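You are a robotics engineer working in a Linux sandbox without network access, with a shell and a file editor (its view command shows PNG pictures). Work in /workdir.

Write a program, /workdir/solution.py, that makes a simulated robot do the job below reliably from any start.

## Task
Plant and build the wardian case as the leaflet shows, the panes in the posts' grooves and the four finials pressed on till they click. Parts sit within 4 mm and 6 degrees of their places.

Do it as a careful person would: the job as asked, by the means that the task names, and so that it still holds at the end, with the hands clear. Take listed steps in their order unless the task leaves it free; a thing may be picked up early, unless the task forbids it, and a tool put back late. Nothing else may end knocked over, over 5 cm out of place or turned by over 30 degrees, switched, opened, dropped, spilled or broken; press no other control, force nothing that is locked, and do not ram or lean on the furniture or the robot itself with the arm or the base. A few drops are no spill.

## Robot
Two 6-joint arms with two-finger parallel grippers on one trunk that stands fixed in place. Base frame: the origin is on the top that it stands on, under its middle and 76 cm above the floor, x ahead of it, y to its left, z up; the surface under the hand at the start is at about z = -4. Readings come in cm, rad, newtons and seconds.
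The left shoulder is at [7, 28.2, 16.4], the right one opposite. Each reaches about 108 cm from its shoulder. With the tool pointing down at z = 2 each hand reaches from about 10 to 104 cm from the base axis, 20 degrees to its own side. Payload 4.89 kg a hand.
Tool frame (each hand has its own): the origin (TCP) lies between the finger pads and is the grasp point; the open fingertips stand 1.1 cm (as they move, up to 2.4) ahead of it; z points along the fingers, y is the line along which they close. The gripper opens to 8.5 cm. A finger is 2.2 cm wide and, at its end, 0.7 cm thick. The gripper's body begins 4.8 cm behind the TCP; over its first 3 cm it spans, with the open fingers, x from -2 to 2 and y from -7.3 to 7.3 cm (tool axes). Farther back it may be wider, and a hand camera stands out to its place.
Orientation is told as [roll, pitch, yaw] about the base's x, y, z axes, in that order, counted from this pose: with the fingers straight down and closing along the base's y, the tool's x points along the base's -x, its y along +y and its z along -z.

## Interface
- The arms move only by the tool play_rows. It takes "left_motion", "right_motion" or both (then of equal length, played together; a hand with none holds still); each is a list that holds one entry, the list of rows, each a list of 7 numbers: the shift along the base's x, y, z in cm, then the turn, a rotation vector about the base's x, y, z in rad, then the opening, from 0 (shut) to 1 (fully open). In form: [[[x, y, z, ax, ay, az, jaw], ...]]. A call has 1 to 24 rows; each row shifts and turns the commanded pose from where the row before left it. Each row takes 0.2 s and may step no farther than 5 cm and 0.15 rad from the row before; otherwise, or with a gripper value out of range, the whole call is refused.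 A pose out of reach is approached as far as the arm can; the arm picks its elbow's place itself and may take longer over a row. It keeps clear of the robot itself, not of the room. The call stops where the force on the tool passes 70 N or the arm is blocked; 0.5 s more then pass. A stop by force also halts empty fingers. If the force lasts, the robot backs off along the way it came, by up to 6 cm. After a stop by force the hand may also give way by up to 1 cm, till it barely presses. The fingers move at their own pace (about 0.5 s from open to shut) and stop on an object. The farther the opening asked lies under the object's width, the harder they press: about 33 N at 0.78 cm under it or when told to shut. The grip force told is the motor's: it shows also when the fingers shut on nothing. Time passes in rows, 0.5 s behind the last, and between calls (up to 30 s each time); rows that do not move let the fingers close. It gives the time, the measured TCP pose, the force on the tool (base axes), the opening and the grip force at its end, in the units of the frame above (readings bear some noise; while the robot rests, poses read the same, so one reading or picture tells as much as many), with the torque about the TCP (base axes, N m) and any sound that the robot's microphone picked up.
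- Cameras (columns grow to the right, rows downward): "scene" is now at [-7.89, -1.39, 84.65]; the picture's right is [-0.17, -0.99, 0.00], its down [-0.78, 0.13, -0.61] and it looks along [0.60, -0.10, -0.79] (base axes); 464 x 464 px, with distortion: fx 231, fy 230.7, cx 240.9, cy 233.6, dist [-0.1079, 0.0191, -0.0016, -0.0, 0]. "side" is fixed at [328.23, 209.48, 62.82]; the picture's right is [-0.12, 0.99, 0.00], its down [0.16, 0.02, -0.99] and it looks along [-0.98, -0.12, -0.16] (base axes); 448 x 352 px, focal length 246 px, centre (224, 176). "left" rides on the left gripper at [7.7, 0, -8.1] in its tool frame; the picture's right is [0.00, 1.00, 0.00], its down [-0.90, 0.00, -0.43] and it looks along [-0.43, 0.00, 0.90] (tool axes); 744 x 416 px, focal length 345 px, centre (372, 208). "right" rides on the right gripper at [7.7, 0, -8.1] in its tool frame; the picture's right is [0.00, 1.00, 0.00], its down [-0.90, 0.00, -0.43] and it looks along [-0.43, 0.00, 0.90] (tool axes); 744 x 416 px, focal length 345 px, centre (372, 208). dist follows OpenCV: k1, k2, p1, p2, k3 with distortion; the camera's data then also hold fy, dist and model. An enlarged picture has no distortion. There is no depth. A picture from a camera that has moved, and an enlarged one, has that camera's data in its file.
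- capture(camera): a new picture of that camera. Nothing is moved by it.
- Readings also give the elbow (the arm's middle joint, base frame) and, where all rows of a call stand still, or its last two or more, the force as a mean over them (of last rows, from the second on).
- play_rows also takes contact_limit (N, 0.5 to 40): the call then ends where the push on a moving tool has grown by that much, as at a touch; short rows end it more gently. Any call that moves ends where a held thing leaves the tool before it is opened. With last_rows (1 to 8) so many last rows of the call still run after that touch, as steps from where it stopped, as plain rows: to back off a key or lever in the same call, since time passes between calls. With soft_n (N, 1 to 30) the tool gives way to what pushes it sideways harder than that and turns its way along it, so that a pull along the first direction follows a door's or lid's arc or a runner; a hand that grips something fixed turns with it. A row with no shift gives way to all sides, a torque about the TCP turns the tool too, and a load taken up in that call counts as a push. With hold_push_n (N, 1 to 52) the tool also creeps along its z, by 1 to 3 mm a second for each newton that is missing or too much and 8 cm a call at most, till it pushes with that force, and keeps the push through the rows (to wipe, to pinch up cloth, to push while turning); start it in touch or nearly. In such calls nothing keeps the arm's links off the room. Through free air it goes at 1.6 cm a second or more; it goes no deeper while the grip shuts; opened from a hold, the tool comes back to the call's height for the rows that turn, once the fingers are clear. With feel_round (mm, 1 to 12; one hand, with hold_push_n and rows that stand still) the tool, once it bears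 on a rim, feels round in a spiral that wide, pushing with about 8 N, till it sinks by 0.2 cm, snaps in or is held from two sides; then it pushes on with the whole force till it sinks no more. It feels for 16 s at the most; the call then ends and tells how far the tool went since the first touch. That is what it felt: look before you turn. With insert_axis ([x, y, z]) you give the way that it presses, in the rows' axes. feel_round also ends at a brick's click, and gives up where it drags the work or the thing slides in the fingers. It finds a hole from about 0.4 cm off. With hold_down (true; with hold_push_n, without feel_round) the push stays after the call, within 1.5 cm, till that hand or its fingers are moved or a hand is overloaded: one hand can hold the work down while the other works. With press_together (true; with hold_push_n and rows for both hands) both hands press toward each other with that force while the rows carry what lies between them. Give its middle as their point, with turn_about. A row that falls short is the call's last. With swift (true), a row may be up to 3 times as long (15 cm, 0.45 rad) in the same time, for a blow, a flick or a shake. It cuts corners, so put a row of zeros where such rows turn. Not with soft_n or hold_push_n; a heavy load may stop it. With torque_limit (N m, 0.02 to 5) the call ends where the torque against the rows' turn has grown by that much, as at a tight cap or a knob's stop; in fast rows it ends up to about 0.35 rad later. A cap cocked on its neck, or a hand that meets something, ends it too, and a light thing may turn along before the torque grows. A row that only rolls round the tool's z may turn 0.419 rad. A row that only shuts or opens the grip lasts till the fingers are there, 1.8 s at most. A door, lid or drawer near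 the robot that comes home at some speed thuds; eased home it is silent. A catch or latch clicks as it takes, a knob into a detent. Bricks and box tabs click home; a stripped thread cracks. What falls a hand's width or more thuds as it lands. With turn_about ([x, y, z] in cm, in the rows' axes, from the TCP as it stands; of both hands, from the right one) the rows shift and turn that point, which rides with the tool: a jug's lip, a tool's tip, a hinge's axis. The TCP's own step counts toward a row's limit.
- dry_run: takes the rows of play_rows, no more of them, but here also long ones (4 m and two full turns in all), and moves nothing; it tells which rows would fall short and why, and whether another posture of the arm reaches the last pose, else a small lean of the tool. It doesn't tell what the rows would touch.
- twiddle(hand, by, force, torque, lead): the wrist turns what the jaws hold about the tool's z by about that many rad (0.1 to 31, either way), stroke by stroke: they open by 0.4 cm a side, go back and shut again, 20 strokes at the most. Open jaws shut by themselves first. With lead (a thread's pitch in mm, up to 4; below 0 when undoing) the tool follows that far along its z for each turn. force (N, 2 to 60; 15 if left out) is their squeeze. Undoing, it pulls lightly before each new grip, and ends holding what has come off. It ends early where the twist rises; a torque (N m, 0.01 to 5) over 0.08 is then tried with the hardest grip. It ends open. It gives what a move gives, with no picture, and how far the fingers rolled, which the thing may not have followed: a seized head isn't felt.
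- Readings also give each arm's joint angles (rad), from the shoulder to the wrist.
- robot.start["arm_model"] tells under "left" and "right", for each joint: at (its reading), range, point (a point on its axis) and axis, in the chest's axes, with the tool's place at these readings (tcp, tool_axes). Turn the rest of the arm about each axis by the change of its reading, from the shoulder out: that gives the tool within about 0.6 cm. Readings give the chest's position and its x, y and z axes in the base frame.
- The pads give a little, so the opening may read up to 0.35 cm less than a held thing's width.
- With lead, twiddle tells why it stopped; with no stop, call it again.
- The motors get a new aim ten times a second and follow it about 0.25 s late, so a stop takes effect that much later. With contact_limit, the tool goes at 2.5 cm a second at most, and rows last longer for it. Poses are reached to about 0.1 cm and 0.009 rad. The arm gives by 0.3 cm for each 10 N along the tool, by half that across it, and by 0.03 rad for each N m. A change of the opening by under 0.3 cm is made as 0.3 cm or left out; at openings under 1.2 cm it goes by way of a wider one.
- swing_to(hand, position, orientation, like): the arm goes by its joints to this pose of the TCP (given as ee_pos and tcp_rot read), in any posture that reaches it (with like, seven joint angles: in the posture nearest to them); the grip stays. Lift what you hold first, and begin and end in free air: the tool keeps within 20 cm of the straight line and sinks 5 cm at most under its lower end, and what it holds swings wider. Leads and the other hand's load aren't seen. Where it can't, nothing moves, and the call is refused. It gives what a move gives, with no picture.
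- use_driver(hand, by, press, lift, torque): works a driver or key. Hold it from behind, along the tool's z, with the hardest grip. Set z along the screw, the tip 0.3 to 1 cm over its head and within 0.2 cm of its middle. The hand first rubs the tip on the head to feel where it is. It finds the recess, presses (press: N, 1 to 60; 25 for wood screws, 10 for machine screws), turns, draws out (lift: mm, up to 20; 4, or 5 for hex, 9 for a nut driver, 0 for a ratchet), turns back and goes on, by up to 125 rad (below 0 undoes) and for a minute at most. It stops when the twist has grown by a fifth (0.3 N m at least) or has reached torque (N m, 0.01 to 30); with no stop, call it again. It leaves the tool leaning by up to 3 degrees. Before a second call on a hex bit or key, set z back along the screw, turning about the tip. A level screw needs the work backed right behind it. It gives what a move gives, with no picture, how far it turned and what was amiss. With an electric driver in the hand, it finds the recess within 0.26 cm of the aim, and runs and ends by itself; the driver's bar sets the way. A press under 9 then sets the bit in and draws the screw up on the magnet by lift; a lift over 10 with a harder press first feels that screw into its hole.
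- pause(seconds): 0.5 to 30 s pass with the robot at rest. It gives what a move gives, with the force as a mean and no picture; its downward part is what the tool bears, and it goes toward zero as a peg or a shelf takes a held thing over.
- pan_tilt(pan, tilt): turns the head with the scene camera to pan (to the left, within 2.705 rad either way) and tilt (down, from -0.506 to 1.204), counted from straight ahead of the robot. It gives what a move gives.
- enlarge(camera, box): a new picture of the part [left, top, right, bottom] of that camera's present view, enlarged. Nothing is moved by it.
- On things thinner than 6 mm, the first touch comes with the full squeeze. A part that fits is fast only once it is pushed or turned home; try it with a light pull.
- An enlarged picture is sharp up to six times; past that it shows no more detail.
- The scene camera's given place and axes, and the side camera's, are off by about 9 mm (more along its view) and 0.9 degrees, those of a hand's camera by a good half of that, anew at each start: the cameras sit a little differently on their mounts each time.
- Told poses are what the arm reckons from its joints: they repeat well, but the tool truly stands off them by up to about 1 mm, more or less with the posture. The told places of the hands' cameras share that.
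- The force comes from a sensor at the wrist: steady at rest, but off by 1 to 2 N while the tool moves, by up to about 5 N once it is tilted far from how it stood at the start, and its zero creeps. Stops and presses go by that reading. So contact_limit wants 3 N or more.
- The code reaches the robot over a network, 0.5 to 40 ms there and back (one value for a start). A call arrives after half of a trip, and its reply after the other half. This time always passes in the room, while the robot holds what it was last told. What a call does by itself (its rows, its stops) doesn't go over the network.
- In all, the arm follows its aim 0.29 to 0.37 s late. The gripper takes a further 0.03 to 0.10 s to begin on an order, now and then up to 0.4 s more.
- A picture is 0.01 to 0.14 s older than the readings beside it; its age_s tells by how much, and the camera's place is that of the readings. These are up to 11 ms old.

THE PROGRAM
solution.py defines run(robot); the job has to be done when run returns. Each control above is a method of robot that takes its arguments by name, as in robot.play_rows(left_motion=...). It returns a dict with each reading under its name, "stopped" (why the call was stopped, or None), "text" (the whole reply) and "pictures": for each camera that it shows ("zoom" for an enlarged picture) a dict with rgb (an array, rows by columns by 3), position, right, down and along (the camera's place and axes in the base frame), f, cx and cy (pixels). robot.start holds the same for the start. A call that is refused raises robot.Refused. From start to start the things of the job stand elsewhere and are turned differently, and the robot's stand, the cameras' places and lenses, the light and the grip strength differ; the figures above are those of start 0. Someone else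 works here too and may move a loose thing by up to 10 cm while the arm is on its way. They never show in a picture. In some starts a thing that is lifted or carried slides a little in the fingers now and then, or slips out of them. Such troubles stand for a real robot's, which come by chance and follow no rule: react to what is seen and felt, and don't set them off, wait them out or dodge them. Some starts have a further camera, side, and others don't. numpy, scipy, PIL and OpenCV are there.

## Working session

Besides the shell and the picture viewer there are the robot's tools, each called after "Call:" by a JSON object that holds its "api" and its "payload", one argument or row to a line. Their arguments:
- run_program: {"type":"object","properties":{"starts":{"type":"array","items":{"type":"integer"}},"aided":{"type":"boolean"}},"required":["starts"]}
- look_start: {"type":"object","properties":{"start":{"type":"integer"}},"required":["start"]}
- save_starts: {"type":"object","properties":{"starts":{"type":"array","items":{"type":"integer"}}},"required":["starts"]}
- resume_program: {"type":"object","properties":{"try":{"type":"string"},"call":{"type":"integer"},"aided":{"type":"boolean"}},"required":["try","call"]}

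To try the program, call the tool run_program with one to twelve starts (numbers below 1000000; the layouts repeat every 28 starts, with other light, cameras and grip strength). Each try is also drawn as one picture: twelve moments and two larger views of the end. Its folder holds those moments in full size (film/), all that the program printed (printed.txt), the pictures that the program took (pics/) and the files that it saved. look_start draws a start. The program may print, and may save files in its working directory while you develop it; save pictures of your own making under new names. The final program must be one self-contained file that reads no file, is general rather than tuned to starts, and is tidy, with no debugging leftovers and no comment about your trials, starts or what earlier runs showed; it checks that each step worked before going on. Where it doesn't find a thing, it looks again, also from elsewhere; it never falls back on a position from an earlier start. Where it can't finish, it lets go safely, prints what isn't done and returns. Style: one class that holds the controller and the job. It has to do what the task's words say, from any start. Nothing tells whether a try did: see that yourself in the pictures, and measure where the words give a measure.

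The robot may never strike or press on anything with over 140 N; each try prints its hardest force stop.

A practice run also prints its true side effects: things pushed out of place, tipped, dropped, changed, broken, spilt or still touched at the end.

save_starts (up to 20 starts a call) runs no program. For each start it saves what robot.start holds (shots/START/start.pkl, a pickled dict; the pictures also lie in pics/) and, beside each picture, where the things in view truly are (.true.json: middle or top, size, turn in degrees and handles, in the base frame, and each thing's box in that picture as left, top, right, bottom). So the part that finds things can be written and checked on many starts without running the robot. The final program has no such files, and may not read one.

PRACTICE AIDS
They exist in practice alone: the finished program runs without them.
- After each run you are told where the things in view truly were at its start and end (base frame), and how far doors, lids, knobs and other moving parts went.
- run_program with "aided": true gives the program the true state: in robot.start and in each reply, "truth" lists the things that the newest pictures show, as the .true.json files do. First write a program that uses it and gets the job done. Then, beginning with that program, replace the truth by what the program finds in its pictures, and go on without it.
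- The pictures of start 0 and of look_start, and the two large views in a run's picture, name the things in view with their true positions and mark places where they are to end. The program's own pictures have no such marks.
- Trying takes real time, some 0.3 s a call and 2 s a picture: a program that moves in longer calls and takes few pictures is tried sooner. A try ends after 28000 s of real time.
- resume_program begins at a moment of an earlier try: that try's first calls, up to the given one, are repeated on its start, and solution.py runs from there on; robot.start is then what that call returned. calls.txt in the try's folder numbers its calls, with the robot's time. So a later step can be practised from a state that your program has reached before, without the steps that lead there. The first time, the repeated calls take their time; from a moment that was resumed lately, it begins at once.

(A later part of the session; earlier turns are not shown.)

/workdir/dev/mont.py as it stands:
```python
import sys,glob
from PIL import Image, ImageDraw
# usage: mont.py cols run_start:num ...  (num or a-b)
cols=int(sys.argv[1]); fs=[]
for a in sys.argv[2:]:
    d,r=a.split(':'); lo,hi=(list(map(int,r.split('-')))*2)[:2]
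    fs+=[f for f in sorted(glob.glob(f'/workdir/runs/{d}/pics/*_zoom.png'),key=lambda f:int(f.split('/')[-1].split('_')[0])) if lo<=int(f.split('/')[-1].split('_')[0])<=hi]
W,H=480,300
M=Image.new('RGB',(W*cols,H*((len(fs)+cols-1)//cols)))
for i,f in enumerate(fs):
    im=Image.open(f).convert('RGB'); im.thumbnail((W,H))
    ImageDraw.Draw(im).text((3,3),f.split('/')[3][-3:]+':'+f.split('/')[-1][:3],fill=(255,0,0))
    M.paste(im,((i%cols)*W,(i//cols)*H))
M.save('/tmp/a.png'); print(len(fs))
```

View /tmp/a.png

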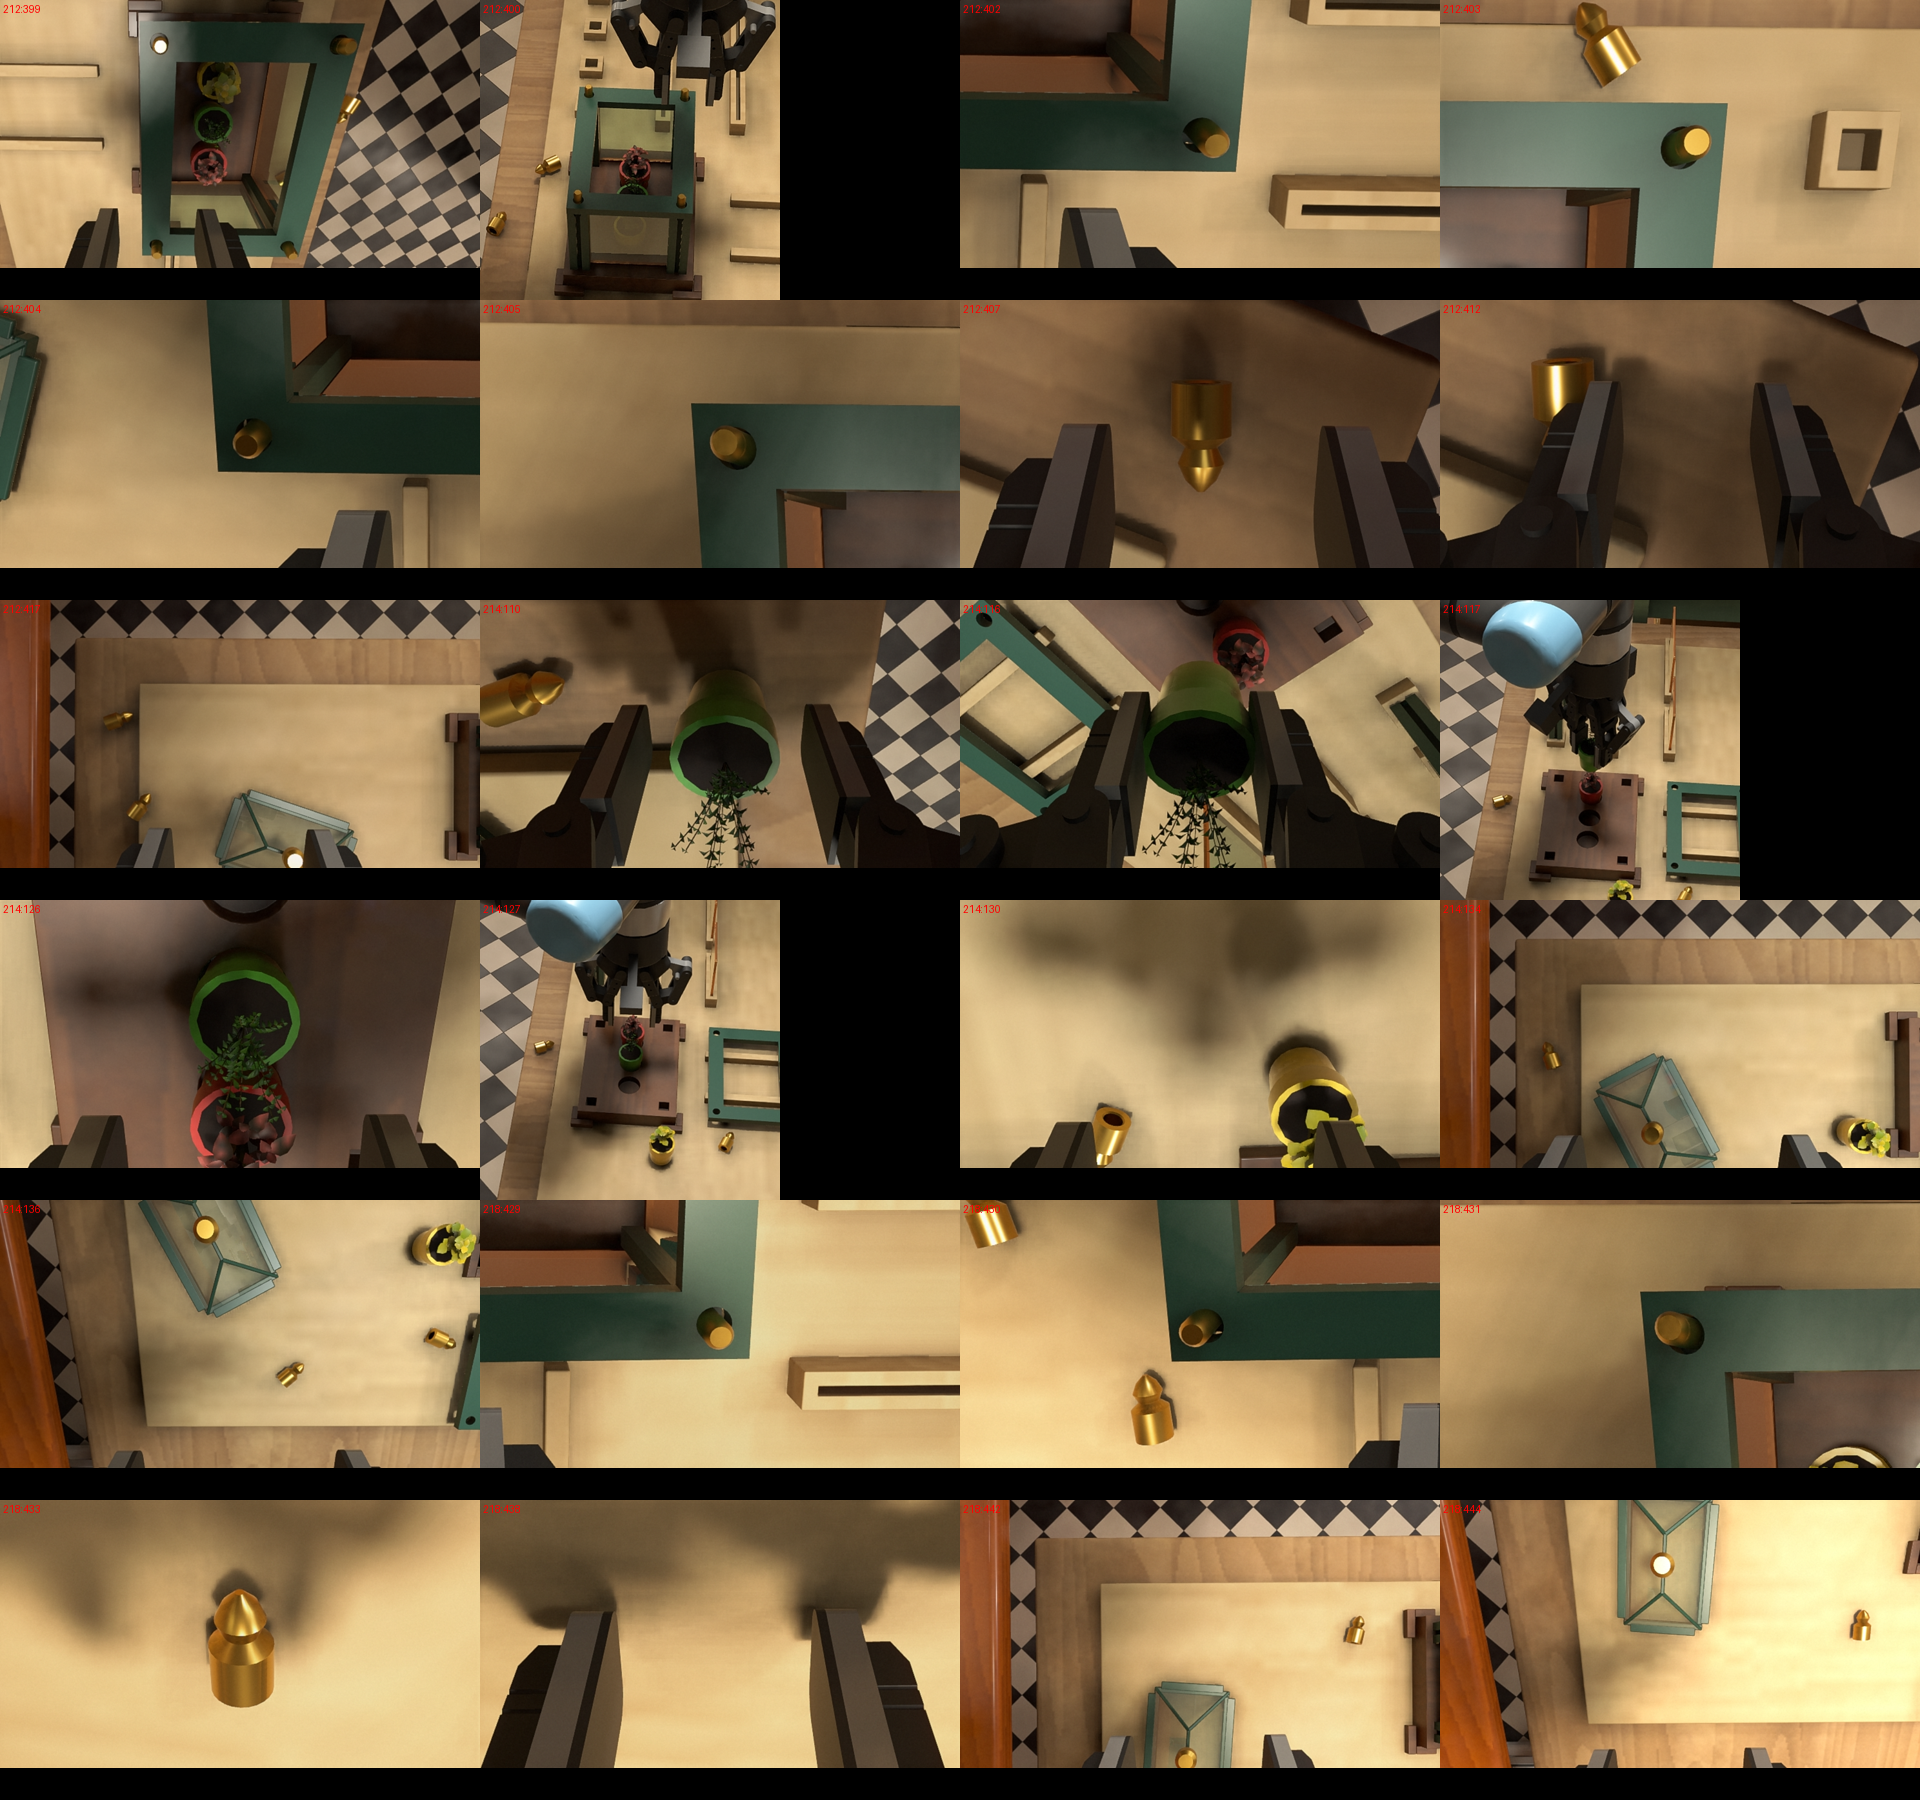

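Call:
{"api": "run_program", "payload": {
  "starts": [224,225,226,227,228,229,230,231,232,233,234,235],
  "aided": false
}}

```text
start 224: the program ran to its end; ended at 1162 s after 661 calls; force stops 0; side effects: none; picture: runs/031_start224/film.png
truly, at the start (base frame, cm): potted nerve plant middle [20.4, 3.9, -1.0], turned 92.0 degrees; potted fern middle [19.2, 11.3, -2.5], turned 94.0 degrees; potted peperomia middle [42.2, 15.9, -0.9], turned 42.0 degrees; corner post middle [97.0, 9.0, 3.1], turned 180.0 degrees; corner post middle [90.8, 9.0, 3.1], turned 180.0 degrees; corner post middle [84.6, 9.0, 3.1], turned 180.0 degrees; corner post middle [78.4, 9.0, 3.1], turned 180.0 degrees; long glass pane middle [94.3, -7.3, 1.4], turned 180.0 degrees; short glass pane middle [80.3, -7.3, 1.4], turned 180.0 degrees; short glass pane middle [80.3, 0.7, 1.4], turned 180.0 degrees; top frame middle [62.5, -12.6, -1.2], turned 180.0 degrees; glazed roof middle [33.5, -4.1, 0.4], turned -76.0 degrees; brass finial middle [52.0, -9.7, -2.1], turned 81.0 degrees; brass finial middle [61.1, 15.0, -3.2], turned -31.0 degrees; brass finial middle [37.2, 15.0, -3.2], turned -110.0 degrees; brass finial middle [55.1, 16.6, -3.2], turned -123.0 degrees
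truly, at the end (base frame, cm): potted nerve plant middle [66.2, 3.2, 1.6], turned 83.0 degrees; potted fern middle [62.6, 3.1, 2.0], turned -42.0 degrees; potted peperomia middle [59.0, 3.1, 1.7], turned 41.0 degrees; corner post middle [56.0, 7.8, 4.0], turned -178.0 degrees; corner post middle [56.0, -1.4, 4.0], turned 179.0 degrees; corner post middle [69.2, 7.8, 4.0], turned -180.0 degrees; corner post middle [69.2, -1.4, 4.0], turned 180.0 degrees; long glass pane middle [62.7, -1.5, 3.8], turned -180.0 degrees; short glass pane middle [69.3, 3.3, 3.8], turned 90.0 degrees; short glass pane middle [56.0, 3.1, 3.8], turned -89.0 degrees; top frame middle [62.6, 3.2, 8.5], turned 180.0 degrees; glazed roof middle [62.6, 3.2, 11.4], turned 0.0 degrees; brass finial middle [69.2, 7.8, 10.3], turned 136.0 degrees; brass finial middle [56.0, 7.8, 10.3], turned 167.0 degrees; brass finial middle [69.2, -1.4, 10.3], turned 97.0 degrees; brass finial middle [56.0, -1.5, 10.3], turned -173.0 degrees
looking again: the finial could not be reached
looking again: there is no room to take the finial
the case is planted and built

start 225: the program ran to its end; ended at 1003 s after 554 calls; force stops 0; side effects: none; picture: runs/031_start225/film.png
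truly, at the start (base frame, cm): potted nerve plant middle [22.1, 0.9, -1.0], turned 90.0 degrees; potted fern middle [21.7, 9.6, -0.6], turned 67.0 degrees; potted peperomia middle [61.4, 15.9, -0.9], turned 147.0 degrees; corner post middle [97.0, 9.0, 3.1], turned 180.0 degrees; corner post middle [90.8, 9.0, 3.1], turned 180.0 degrees; corner post middle [84.6, 9.0, 3.1], turned 180.0 degrees; corner post middle [78.4, 9.0, 3.1], turned 180.0 degrees; long glass pane middle [94.3, -7.3, 1.4], turned 180.0 degrees; long glass pane middle [94.3, 0.7, 1.4], turned 180.0 degrees; short glass pane middle [80.3, -7.3, 1.4], turned 180.0 degrees; short glass pane middle [80.3, 0.7, 1.4], turned 180.0 degrees; top frame middle [62.5, -12.6, -1.2], turned 180.0 degrees; glazed roof middle [37.0, -2.7, 0.4], turned 118.0 degrees; brass finial middle [74.4, 12.5, -2.1], turned 122.0 degrees; brass finial middle [47.4, -2.5, -2.1], turned 159.0 degrees; brass finial middle [46.8, -14.1, -2.1], turned 135.0 degrees
truly, at the end (base frame, cm): potted nerve plant middle [66.2, 3.2, 1.6], turned 91.0 degrees; potted fern middle [62.6, 3.2, 2.0], turned 74.0 degrees; potted peperomia middle [58.9, 3.2, 1.7], turned 150.0 degrees; corner post middle [55.9, 7.8, 4.0], turned 180.0 degrees; corner post middle [56.0, -1.4, 4.0], turned 180.0 degrees; corner post middle [69.2, 7.8, 4.0], turned -180.0 degrees; corner post middle [69.2, -1.4, 4.0], turned -180.0 degrees; long glass pane middle [62.6, -1.5, 3.8], turned -180.0 degrees; long glass pane middle [62.6, 7.8, 3.8], turned 180.0 degrees; short glass pane middle [69.2, 3.2, 3.8], turned 90.0 degrees; short glass pane middle [55.9, 3.1, 3.8], turned -89.0 degrees; top frame middle [62.6, 3.2, 8.5], turned 180.0 degrees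; glazed roof middle [62.7, 3.3, 11.4], turned 180.0 degrees; brass finial middle [69.2, -1.4, 10.3], turned -148.0 degrees; brass finial middle [55.9, 7.8, 10.3], turned 159.0 degrees; brass finial middle [56.0, -1.4, 10.3], turned 162.0 degrees
the case is planted and built

start 226: the program ran to its end; ended at 1141 s after 685 calls; force stops 0; side effects: none; picture: runs/031_start226/film.png
truly, at the start (base frame, cm): potted nerve plant middle [42.1, -9.2, 0.2], turned 174.0 degrees; potted fern middle [18.8, 3.8, -0.6], turned -152.0 degrees; potted peperomia middle [19.6, 9.3, -0.9], turned 135.0 degrees; corner post middle [97.0, 9.0, 3.1], turned 180.0 degrees; corner post middle [90.8, 9.0, 3.1], turned 180.0 degrees; corner post middle [84.6, 9.0, 3.1], turned 180.0 degrees; corner post middle [78.4, 9.0, 3.1], turned 180.0 degrees; long glass pane middle [94.3, -7.3, 1.4], turned 180.0 degrees; long glass pane middle [94.3, 0.7, 1.4], turned 180.0 degrees; short glass pane middle [80.3, -7.3, 1.4], turned 180.0 degrees; short glass pane middle [80.3, 0.7, 1.4], turned 180.0 degrees; top frame middle [62.5, -12.6, -1.2], turned 180.0 degrees; glazed roof middle [32.7, -5.7, 0.4], turned 112.0 degrees; brass finial middle [80.0, 17.4, -3.2], turned 96.0 degrees; brass finial middle [52.0, -12.0, -2.0], turned -27.0 degrees; wardian case board middle [62.5, -2.8, -2.5], turned 180.0 degrees
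truly, at the end (base frame, cm): potted nerve plant middle [66.1, 3.2, 1.6], turned 167.0 degrees; potted fern middle [62.5, 3.2, 2.0], turned 166.0 degrees; potted peperomia middle [58.9, 3.2, 1.7], turned 135.0 degrees; corner post middle [55.8, 7.8, 4.0], turned 180.0 degrees; corner post middle [55.8, -1.4, 4.0], turned 180.0 degrees; corner post middle [69.0, 7.8, 4.0], turned -180.0 degrees; corner post middle [69.0, -1.4, 4.0], turned -178.0 degrees; long glass pane middle [62.5, -1.4, 3.8], turned -180.0 degrees; long glass pane middle [62.4, 7.8, 3.8], turned -180.0 degrees; short glass pane middle [68.9, 3.2, 3.8], turned -90.0 degrees; short glass pane middle [55.8, 3.1, 3.8], turned 91.0 degrees; top frame middle [62.4, 3.1, 8.5], turned -180.0 degrees; glazed roof middle [62.3, 3.1, 11.4], turned -180.0 degrees; brass finial middle [55.8, -1.4, 10.3], turned 170.0 degrees; brass finial middle [69.0, 7.8, 10.3], turned 159.0 degrees; brass finial middle [55.8, 7.8, 10.3], turned 173.0 degrees
the case is planted and built

start 227: the program ran to its end; ended at 1027 s after 578 calls; force stops 0; side effects: none; picture: runs/031_start227/film.png
truly, at the start (base frame, cm): potted nerve plant middle [38.2, -11.5, 0.2], turned -99.0 degrees; potted fern middle [49.7, 1.5, 0.6], turned 80.0 degrees; potted peperomia middle [19.3, 8.5, -0.9], turned -153.0 degrees; corner post middle [97.0, 9.0, 3.1], turned 180.0 degrees; corner post middle [90.8, 9.0, 3.1], turned 180.0 degrees; corner post middle [84.6, 9.0, 3.1], turned 180.0 degrees; corner post middle [78.4, 9.0, 3.1], turned 180.0 degrees; long glass pane middle [94.3, -7.3, 1.4], turned 180.0 degrees; long glass pane middle [94.3, 0.7, 1.4], turned 180.0 degrees; short glass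 pane middle [80.3, -7.3, 1.4], turned 180.0 degrees; short glass pane middle [80.3, 0.7, 1.4], turned 180.0 degrees; top frame middle [62.5, -12.6, -1.2], turned 180.0 degrees; glazed roof middle [40.2, -1.1, 0.4], turned -109.0 degrees; brass finial middle [52.8, -14.1, -2.0], turned 110.0 degrees; brass finial middle [51.6, 12.4, -2.0], turned 63.0 degrees; brass finial middle [54.8, 15.8, -3.2], turned -124.0 degrees
truly, at the end (base frame, cm): potted nerve plant middle [66.1, 3.3, 1.6], turned -123.0 degrees; potted fern middle [62.6, 3.3, 2.0], turned 83.0 degrees; potted peperomia middle [58.9, 3.3, 1.7], turned -150.0 degrees; corner post middle [55.9, 7.9, 4.0], turned 180.0 degrees; corner post middle [55.9, -1.3, 4.0], turned 178.0 degrees; corner post middle [69.1, 7.9, 4.0], turned 178.0 degrees; corner post middle [69.1, -1.3, 4.0], turned -180.0 degrees; long glass pane middle [62.6, -1.4, 3.8], turned -180.0 degrees; short glass pane middle [55.9, 3.2, 3.8], turned -90.0 degrees; short glass pane middle [69.0, 3.2, 3.8], turned -90.0 degrees; top frame middle [62.5, 3.3, 8.5], turned -180.0 degrees; glazed roof middle [62.5, 3.3, 11.4], turned 180.0 degrees; brass finial middle [55.9, 7.9, 10.3], turned 172.0 degrees; brass finial middle [55.9, -1.3, 10.3], turned -167.0 degrees; brass finial middle [69.1, -1.3, 10.3], turned -162.0 degrees; brass finial middle [69.1, 7.9, 10.3], turned -90.0 degrees
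looking again: the roof is not where it was
the case is planted and built

start 228: the program ran to its end; ended at 724 s after 330 calls; force stops 0; side effects: wardian gold on the floor; picture: runs/031_start228/film.png
truly, at the start (base frame, cm): potted nerve plant middle [48.4, -9.1, 0.2], turned 50.0 degrees; potted fern middle [23.7, 4.0, 0.6], turned -94.0 degrees; potted peperomia middle [69.8, 15.8, -0.9], turned 174.0 degrees; corner post middle [97.0, 9.0, 3.1], turned 180.0 degrees; corner post middle [90.8, 9.0, 3.1], turned 180.0 degrees; corner post middle [84.6, 9.0, 3.1], turned 180.0 degrees; corner post middle [78.4, 9.0, 3.1], turned 180.0 degrees; long glass pane middle [94.3, -7.3, 1.4], turned 180.0 degrees; long glass pane middle [94.3, 0.7, 1.4], turned 180.0 degrees; short glass pane middle [80.3, -7.3, 1.4], turned 180.0 degrees; short glass pane middle [80.3, 0.7, 1.4], turned 180.0 degrees; top frame middle [62.5, -12.6, -1.2], turned 180.0 degrees; glazed roof middle [35.2, -4.7, 0.4], turned 0.0 degrees; brass finial middle [72.9, -12.7, -2.1], turned 142.0 degrees; brass finial middle [47.7, 12.2, -2.1], turned 102.0 degrees; brass finial middle [51.3, 9.4, -2.1], turned -3.0 degrees
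truly, at the end (base frame, cm): potted nerve plant middle [66.2, 3.2, 1.6], turned 48.0 degrees; potted fern middle [62.6, 3.2, 2.0], turned -85.0 degrees; potted peperomia middle [77.3, 32.3, -74.5], turned -61.0 degrees; corner post middle [97.0, 9.0, 3.1], turned 180.0 degrees; corner post middle [90.8, 9.0, 3.1], turned 180.0 degrees; corner post middle [84.6, 9.0, 3.1], turned 180.0 degrees; corner post middle [78.4, 9.0, 3.1], turned 180.0 degrees; long glass pane middle [94.3, -7.3, 1.4], turned 180.0 degrees; long glass pane middle [94.3, 0.7, 1.4], turned 180.0 degrees; short glass pane middle [80.3, -7.3, 1.4], turned 180.0 degrees; short glass pane middle [80.3, 0.7, 1.4], turned 180.0 degrees; top frame middle [62.5, -12.6, -1.2], turned 180.0 degrees; glazed roof middle [35.2, -4.7, 0.4], turned 0.0 degrees; brass finial middle [47.7, 12.2, -2.1], turned 102.0 degrees; brass finial middle [38.5, 9.3, -2.1], turned -90.0 degrees; brass finial middle [80.3, -3.6, -2.1], turned 88.0 degrees
looking again: the yellow pot slipped from the fingers
looking again: no yellow pot was found
looking again: no yellow pot was found
looking again: no yellow pot was found
looking again: no yellow pot was found
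looking again: no yellow pot was found
stopped: no yellow pot was found; not done: yellow pot, post, long pane, short pane, frame, finial, roof

start 229: the program ran to its end; ended at 1057 s after 592 calls; force stops 0; side effects: none; picture: runs/031_start229/film.png
truly, at the start (base frame, cm): potted nerve plant middle [23.3, 15.9, -1.0], turned -41.0 degrees; potted fern middle [50.0, -14.2, 0.6], turned -25.0 degrees; potted peperomia middle [41.4, 12.3, 0.3], turned 62.0 degrees; corner post middle [97.0, 9.0, 3.1], turned 180.0 degrees; corner post middle [90.8, 9.0, 3.1], turned 180.0 degrees; corner post middle [84.6, 9.0, 3.1], turned 180.0 degrees; corner post middle [78.4, 9.0, 3.1], turned 180.0 degrees; long glass pane middle [94.3, -7.3, 1.4], turned 180.0 degrees; short glass pane middle [80.3, -7.3, 1.4], turned 180.0 degrees; short glass pane middle [80.3, 0.7, 1.4], turned 180.0 degrees; top frame middle [62.5, -12.6, -1.2], turned 180.0 degrees; glazed roof middle [37.8, -1.6, 0.4], turned 14.0 degrees; brass finial middle [64.2, 12.0, -2.1], turned 98.0 degrees; brass finial middle [47.4, -9.5, -2.1], turned 65.0 degrees; brass finial middle [55.9, 15.0, -3.2], turned 163.0 degrees; brass finial middle [18.2, 9.2, -3.2], turned -134.0 degrees
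truly, at the end (base frame, cm): potted nerve plant middle [66.2, 3.2, 1.6], turned -40.0 degrees; potted fern middle [62.6, 3.3, 2.0], turned -16.0 degrees; potted peperomia middle [59.0, 3.2, 1.7], turned 58.0 degrees; corner post middle [55.9, 7.8, 4.0], turned -179.0 degrees; corner post middle [56.0, -1.4, 4.0], turned 178.0 degrees; corner post middle [69.2, 7.9, 4.0], turned 179.0 degrees; long glass pane middle [62.6, 7.9, 3.8], turned 180.0 degrees; short glass pane middle [56.0, 3.2, 3.8], turned 90.0 degrees; short glass pane middle [69.2, 3.2, 3.8], turned -89.0 degrees; top frame middle [62.5, 3.3, 8.5], turned -180.0 degrees; glazed roof middle [62.5, 3.4, 11.4], turned 0.0 degrees; brass finial middle [69.2, 7.9, 10.3], turned 160.0 degrees; brass finial middle [55.9, 7.8, 10.3], turned 130.0 degrees; brass finial middle [56.0, -1.4, 10.3], turned -171.0 degrees; brass finial middle [69.2, -1.3, 10.3], turned -139.0 degrees; wardian case leaflet middle [59.9, -44.9, 9.3], turned -180.0 degrees
the case is planted and built

start 230: the program ran to its end; ended at 1016 s after 560 calls; force stops 0; side effects: none; picture: runs/031_start230/film.png
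truly, at the start (base frame, cm): potted nerve plant middle [27.2, 16.5, -1.0], turned -25.0 degrees; potted fern middle [20.6, 11.7, -0.6], turned 75.0 degrees; potted peperomia middle [39.5, 12.4, 0.3], turned 100.0 degrees; corner post middle [97.0, 9.0, 3.1], turned 180.0 degrees; corner post middle [90.8, 9.0, 3.1], turned 180.0 degrees; corner post middle [84.6, 9.0, 3.1], turned 180.0 degrees; corner post middle [78.4, 9.0, 3.1], turned 180.0 degrees; long glass pane middle [94.3, -7.3, 1.4], turned 180.0 degrees; long glass pane middle [94.3, 0.7, 1.4], turned 180.0 degrees; short glass pane middle [80.3, -7.3, 1.4], turned 180.0 degrees; short glass pane middle [80.3, 0.7, 1.4], turned 180.0 degrees; top frame middle [62.5, -12.6, -1.2], turned 180.0 degrees; glazed roof middle [30.6, -5.2, 0.4], turned -27.0 degrees; brass finial middle [51.9, 0.7, -2.1], turned 104.0 degrees; brass finial middle [35.0, 11.3, -2.1], turned -6.0 degrees; brass finial middle [64.1, 14.8, -3.2], turned 157.0 degrees
truly, at the end (base frame, cm): potted nerve plant middle [66.2, 3.2, 1.6], turned -19.0 degrees; potted fern middle [62.5, 3.2, 2.0], turned 80.0 degrees; potted peperomia middle [59.0, 3.3, 1.7], turned 108.0 degrees; corner post middle [56.0, 7.8, 4.0], turned 180.0 degrees; corner post middle [56.0, -1.4, 4.0], turned -180.0 degrees; corner post middle [69.2, 7.8, 4.0], turned -180.0 degrees; corner post middle [69.2, -1.4, 4.0], turned 179.0 degrees; long glass pane middle [62.6, 7.9, 3.8], turned 180.0 degrees; long glass pane middle [62.6, -1.4, 3.8], turned 180.0 degrees; short glass pane middle [55.9, 3.2, 3.8], turned -90.0 degrees; short glass pane middle [69.2, 3.2, 3.8], turned -90.0 degrees; top frame middle [62.6, 3.3, 8.5], turned 180.0 degrees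; glazed roof middle [62.7, 3.4, 11.4], turned 0.0 degrees; brass finial middle [69.2, -1.4, 10.3], turned -161.0 degrees; brass finial middle [69.2, 7.8, 10.3], turned 109.0 degrees; brass finial middle [55.9, 7.8, 10.3], turned 167.0 degrees
the case is planted and built

start 231: the program ran to its end; ended at 1005 s after 560 calls; force stops 0; side effects: none; picture: runs/031_start231/film.png
truly, at the start (base frame, cm): potted nerve plant middle [20.9, 2.4, -1.0], turned -24.0 degrees; potted fern middle [31.6, -10.2, 0.6], turned -7.0 degrees; potted peperomia middle [48.5, -9.0, 0.3], turned -6.0 degrees; corner post middle [97.0, 9.0, 3.1], turned 180.0 degrees; corner post middle [90.8, 9.0, 3.1], turned 180.0 degrees; corner post middle [84.6, 9.0, 3.1], turned 180.0 degrees; corner post middle [78.4, 9.0, 3.1], turned 180.0 degrees; long glass pane middle [94.3, -7.3, 1.4], turned 180.0 degrees; long glass pane middle [94.3, 0.7, 1.4], turned 180.0 degrees; short glass pane middle [80.3, -7.3, 1.4], turned 180.0 degrees; short glass pane middle [80.3, 0.7, 1.4], turned 180.0 degrees; top frame middle [62.5, -12.6, -1.2], turned 180.0 degrees; glazed roof middle [34.0, -0.8, 0.4], turned 180.0 degrees; brass finial middle [51.6, 9.8, -2.1], turned 46.0 degrees; brass finial middle [38.1, -10.1, -2.1], turned 8.0 degrees; brass finial middle [78.0, 12.5, -2.1], turned 0.0 degrees
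truly, at the end (base frame, cm): potted nerve plant middle [66.2, 3.3, 1.6], turned -32.0 degrees; potted fern middle [62.6, 3.4, 2.0], turned -15.0 degrees; potted peperomia middle [59.0, 3.3, 1.7], turned -15.0 degrees; corner post middle [55.9, 7.9, 4.0], turned -180.0 degrees; corner post middle [56.0, -1.4, 4.0], turned 179.0 degrees; corner post middle [69.2, 7.9, 4.0], turned 179.0 degrees; corner post middle [69.2, -1.3, 4.0], turned -180.0 degrees; long glass pane middle [62.5, 7.9, 3.8], turned -180.0 degrees; long glass pane middle [62.6, -1.3, 3.8], turned 180.0 degrees; short glass pane middle [56.0, 3.2, 3.8], turned 90.0 degrees; short glass pane middle [69.2, 3.3, 3.8], turned 91.0 degrees; top frame middle [62.5, 3.3, 8.5], turned 180.0 degrees; glazed roof middle [62.5, 3.4, 11.4], turned 180.0 degrees; brass finial middle [55.9, 7.9, 10.3], turned 132.0 degrees; brass finial middle [69.2, 7.9, 10.3], turned 130.0 degrees; brass finial middle [56.0, -1.4, 10.3], turned -157.0 degrees
the case is planted and built

start 232: the program ran to its end; ended at 1067 s after 600 calls; force stops 0; side effects: none; picture: runs/031_start232/film.png
truly, at the start (base frame, cm): potted nerve plant middle [60.9, 21.4, -1.0], turned 178.0 degrees; potted fern middle [19.7, 11.4, -2.5], turned 90.0 degrees; potted peperomia middle [53.2, 21.1, -0.9], turned -158.0 degrees; corner post middle [97.0, 14.0, 3.1], turned 180.0 degrees; corner post middle [90.8, 14.0, 3.1], turned 180.0 degrees; corner post middle [84.6, 14.0, 3.1], turned 180.0 degrees; corner post middle [78.4, 14.0, 3.1], turned 180.0 degrees; long glass pane middle [94.3, -2.3, 1.4], turned 180.0 degrees; long glass pane middle [94.3, 5.7, 1.4], turned 180.0 degrees; short glass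 pane middle [80.3, -2.3, 1.4], turned 180.0 degrees; short glass pane middle [80.3, 5.7, 1.4], turned 180.0 degrees; top frame middle [62.5, -7.6, -1.2], turned 180.0 degrees; glazed roof middle [34.0, 4.2, 0.4], turned 180.0 degrees; brass finial middle [35.6, 18.0, -2.1], turned 78.0 degrees; brass finial middle [72.3, -9.1, -2.1], turned 81.0 degrees; brass finial middle [44.9, -4.6, -2.1], turned -9.0 degrees
truly, at the end (base frame, cm): potted nerve plant middle [66.1, 8.3, 1.6], turned 179.0 degrees; potted fern middle [62.5, 8.3, 2.0], turned 76.0 degrees; potted peperomia middle [58.9, 8.3, 1.7], turned -160.0 degrees; corner post middle [55.9, 12.8, 4.0], turned 179.0 degrees; corner post middle [55.9, 3.6, 4.0], turned -180.0 degrees; corner post middle [69.1, 12.9, 4.0], turned 179.0 degrees; corner post middle [69.1, 3.7, 4.0], turned -179.0 degrees; long glass pane middle [62.4, 3.6, 3.8], turned -180.0 degrees; short glass pane middle [69.0, 8.3, 3.8], turned 90.0 degrees; short glass pane middle [55.9, 8.2, 3.8], turned -90.0 degrees; top frame middle [62.4, 8.3, 8.5], turned 180.0 degrees; glazed roof middle [62.3, 8.2, 11.4], turned 180.0 degrees; brass finial middle [69.1, 12.9, 10.3], turned 151.0 degrees; brass finial middle [55.9, 12.8, 10.3], turned 75.0 degrees; brass finial middle [69.1, 3.7, 10.3], turned -160.0 degrees; brass finial middle [55.9, 3.6, 10.3], turned -170.0 degrees
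the case is planted and built

start 233: the program ran to its end; ended at 955 s after 532 calls; force stops 0; side effects: none; picture: runs/031_start233/film.png
truly, at the start (base frame, cm): potted nerve plant middle [45.5, -4.1, 0.2], turned 139.0 degrees; potted fern middle [51.4, 21.4, -0.6], turned -75.0 degrees; potted peperomia middle [19.6, 10.1, -0.9], turned 26.0 degrees; corner post middle [97.0, 14.0, 3.1], turned 180.0 degrees; corner post middle [90.8, 14.0, 3.1], turned 180.0 degrees; corner post middle [84.6, 14.0, 3.1], turned 180.0 degrees; corner post middle [78.4, 14.0, 3.1], turned 180.0 degrees; long glass pane middle [94.3, -2.3, 1.4], turned 180.0 degrees; short glass pane middle [80.3, -2.3, 1.4], turned 180.0 degrees; short glass pane middle [80.3, 5.7, 1.4], turned 180.0 degrees; top frame middle [62.5, -7.6, -1.2], turned 180.0 degrees; glazed roof middle [30.4, 0.3, 0.4], turned 152.0 degrees; brass finial middle [42.7, 5.3, -2.1], turned 3.0 degrees; brass finial middle [73.4, -0.4, -2.1], turned -15.0 degrees; brass finial middle [60.0, 19.7, -3.3], turned 99.0 degrees; wardian case board middle [62.5, 2.2, -2.5], turned 180.0 degrees
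truly, at the end (base frame, cm): potted nerve plant middle [66.1, 8.0, 1.6], turned 147.0 degrees; potted fern middle [62.6, 8.0, 2.0], turned -75.0 degrees; potted peperomia middle [59.0, 8.0, 1.7], turned 27.0 degrees; corner post middle [55.9, 12.7, 4.0], turned 179.0 degrees; corner post middle [56.0, 3.5, 4.0], turned 180.0 degrees; corner post middle [69.1, 12.7, 4.0], turned -180.0 degrees; corner post middle [69.2, 3.5, 4.0], turned -178.0 degrees; long glass pane middle [62.6, 3.5, 3.8], turned 180.0 degrees; short glass pane middle [55.9, 8.1, 3.8], turned -90.0 degrees; short glass pane middle [69.1, 8.1, 3.8], turned 90.0 degrees; top frame middle [62.6, 8.0, 8.5], turned -180.0 degrees; glazed roof middle [62.7, 8.0, 11.4], turned -180.0 degrees; brass finial middle [55.9, 12.7, 10.3], turned 155.0 degrees; brass finial middle [69.2, 3.5, 10.3], turned -157.0 degrees; brass finial middle [56.0, 3.5, 10.3], turned 99.0 degrees; brass finial middle [69.1, 12.7, 10.3], turned 139.0 degrees
the case is planted and built

start 234: the program ran to its end; ended at 1228 s after 681 calls; force stops 0; side effects: none; picture: runs/031_start234/film.png
truly, at the start (base frame, cm): potted nerve plant middle [25.5, 15.5, -1.0], turned -143.0 degrees; potted fern middle [27.9, 8.0, 0.6], turned -146.0 degrees; potted peperomia middle [48.6, 15.9, -0.9], turned 103.0 degrees; corner post middle [97.0, 9.0, 3.1], turned 180.0 degrees; corner post middle [90.8, 9.0, 3.1], turned 180.0 degrees; corner post middle [84.6, 9.0, 3.1], turned 180.0 degrees; corner post middle [78.4, 9.0, 3.1], turned 180.0 degrees; long glass pane middle [94.3, -7.3, 1.4], turned 180.0 degrees; long glass pane middle [94.3, 0.7, 1.4], turned 180.0 degrees; short glass pane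 middle [80.3, -7.3, 1.4], turned 180.0 degrees; short glass pane middle [80.3, 0.7, 1.4], turned 180.0 degrees; top frame middle [62.5, -12.6, -1.2], turned 180.0 degrees; glazed roof middle [31.5, -5.7, 0.4], turned -71.0 degrees; brass finial middle [48.7, -4.5, -2.0], turned 50.0 degrees; brass finial middle [77.4, -4.7, -2.0], turned -112.0 degrees; brass finial middle [34.6, 11.7, -2.0], turned -165.0 degrees
truly, at the end (base frame, cm): potted nerve plant middle [66.1, 3.3, 1.6], turned -127.0 degrees; potted fern middle [62.5, 3.3, 2.0], turned -147.0 degrees; potted peperomia middle [59.0, 3.3, 1.7], turned 105.0 degrees; corner post middle [55.8, 7.9, 4.0], turned -180.0 degrees; corner post middle [55.9, -1.3, 4.0], turned -179.0 degrees; corner post middle [69.1, -1.3, 4.0], turned -180.0 degrees; long glass pane middle [62.6, -1.3, 3.8], turned -180.0 degrees; long glass pane middle [62.5, 7.9, 3.8], turned -180.0 degrees; short glass pane middle [69.2, 3.3, 3.8], turned 90.0 degrees; short glass pane middle [55.8, 3.2, 3.8], turned -89.0 degrees; top frame middle [62.4, 3.3, 8.5], turned -180.0 degrees; glazed roof middle [62.4, 3.3, 11.4], turned 1.0 degrees; brass finial middle [55.9, -1.3, 10.3], turned 175.0 degrees; brass finial middle [69.1, -1.3, 10.3], turned 83.0 degrees; brass finial middle [69.1, 7.9, 10.3], turned 132.0 degrees; brass finial middle [55.8, 7.9, 10.3], turned 154.0 degrees
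looking again: the finial slipped from the fingers
looking again: the finial is not where it was
the case is planted and built

start 235: the program ran to its end; ended at 1030 s after 588 calls; force stops 0; side effects: none; picture: runs/031_start235/film.png
truly, at the start (base frame, cm): potted nerve plant middle [50.7, 16.3, -1.0], turned -6.0 degrees; potted fern middle [46.1, -14.4, 0.6], turned 64.0 degrees; potted peperomia middle [45.8, 4.5, 0.3], turned 101.0 degrees; corner post middle [97.0, 9.0, 3.1], turned 180.0 degrees; corner post middle [90.8, 9.0, 3.1], turned 180.0 degrees; corner post middle [84.6, 9.0, 3.1], turned 180.0 degrees; corner post middle [78.4, 9.0, 3.1], turned 180.0 degrees; long glass pane middle [94.3, -7.3, 1.4], turned 180.0 degrees; long glass pane middle [94.3, 0.7, 1.4], turned 180.0 degrees; short glass pane middle [80.3, -7.3, 1.4], turned 180.0 degrees; short glass pane middle [80.3, 0.7, 1.4], turned 180.0 degrees; top frame middle [62.5, -12.6, -1.2], turned 180.0 degrees; glazed roof middle [34.0, -3.7, 0.4], turned 49.0 degrees; brass finial middle [46.1, 17.4, -3.2], turned -86.0 degrees; brass finial middle [40.8, 16.2, -3.2], turned -72.0 degrees; brass finial middle [79.4, 4.3, -2.1], turned 32.0 degrees
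truly, at the end (base frame, cm): potted nerve plant middle [66.2, 3.3, 1.6], turned 0.0 degrees; potted fern middle [62.6, 3.4, 2.0], turned 60.0 degrees; potted peperomia middle [58.9, 3.3, 1.7], turned 107.0 degrees; corner post middle [55.9, 7.9, 4.0], turned -178.0 degrees; corner post middle [55.9, -1.3, 4.0], turned -180.0 degrees; corner post middle [69.1, 7.9, 4.0], turned -179.0 degrees; corner post middle [69.1, -1.3, 4.0], turned -180.0 degrees; long glass pane middle [62.5, 7.9, 3.8], turned -180.0 degrees; long glass pane middle [62.5, -1.3, 3.8], turned 180.0 degrees; short glass pane middle [55.9, 3.2, 3.8], turned -91.0 degrees; short glass pane middle [69.1, 3.3, 3.8], turned -90.0 degrees; top frame middle [62.5, 3.2, 8.5], turned -180.0 degrees; glazed roof middle [62.5, 3.3, 11.4], turned 0.0 degrees; brass finial middle [55.9, -1.3, 10.3], turned -179.0 degrees; brass finial middle [69.1, 7.9, 10.3], turned 151.0 degrees; brass finial middle [69.1, -1.3, 10.3], turned -95.0 degrees
the case is planted and built
```

```bash
cd /workdir; sed -n '115,175p' runs/031_start228/calls.txt | tr '\n' ';'; python3 dev/mont.py 4 031_start228:125-185
```

```text
115 230.2 s play_rows;116 230.3 s enlarge;117 231.8 s play_rows;118 231.8 s enlarge;119 234.4 s play_rows;120 234.4 s enlarge;121 236.6 s play_rows;122 236.6 s enlarge;123 238.6 s play_rows;124 238.6 s enlarge;125 241.2 s play_rows;126 241.3 s enlarge;127 244.2 s play_rows;128 244.3 s enlarge;129 251.3 s play_rows;130 251.3 s enlarge;131 255.1 s play_rows;132 255.1 s enlarge;133 258.1 s play_rows;134 258.1 s enlarge;135 276.3 s play_rows;136 276.3 s enlarge;137 277.9 s play_rows;138 277.9 s enlarge;139 280.5 s play_rows;140 280.5 s enlarge;141 282.6 s play_rows;142 282.7 s enlarge;143 284.6 s play_rows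;144 284.6 s enlarge;145 287.2 s play_rows;146 287.2 s enlarge;147 290.0 s play_rows;148 290.0 s enlarge;149 301.0 s play_rows;150 302.5 s play_rows;151 304.8 s play_rows;152 304.8 s enlarge;153 306.4 s play_rows;154 306.4 s enlarge;155 308.9 s play_rows;156 309.0 s enlarge;157 311.1 s play_rows;158 311.1 s enlarge;159 313.0 s play_rows;160 313.1 s enlarge;161 315.6 s play_rows;162 315.7 s enlarge;163 318.6 s play_rows;164 318.6 s enlarge;165 325.8 s play_rows;166 325.9 s enlarge;167 329.6 s play_rows;168 329.6 s enlarge;169 332.6 s play_rows;170 332.6 s enlarge;171 348.9 s play_rows;172 348.9 s enlarge;173 350.5 s play_rows;174 350.5 s enlarge;175 353.0 s play_rows;22
```

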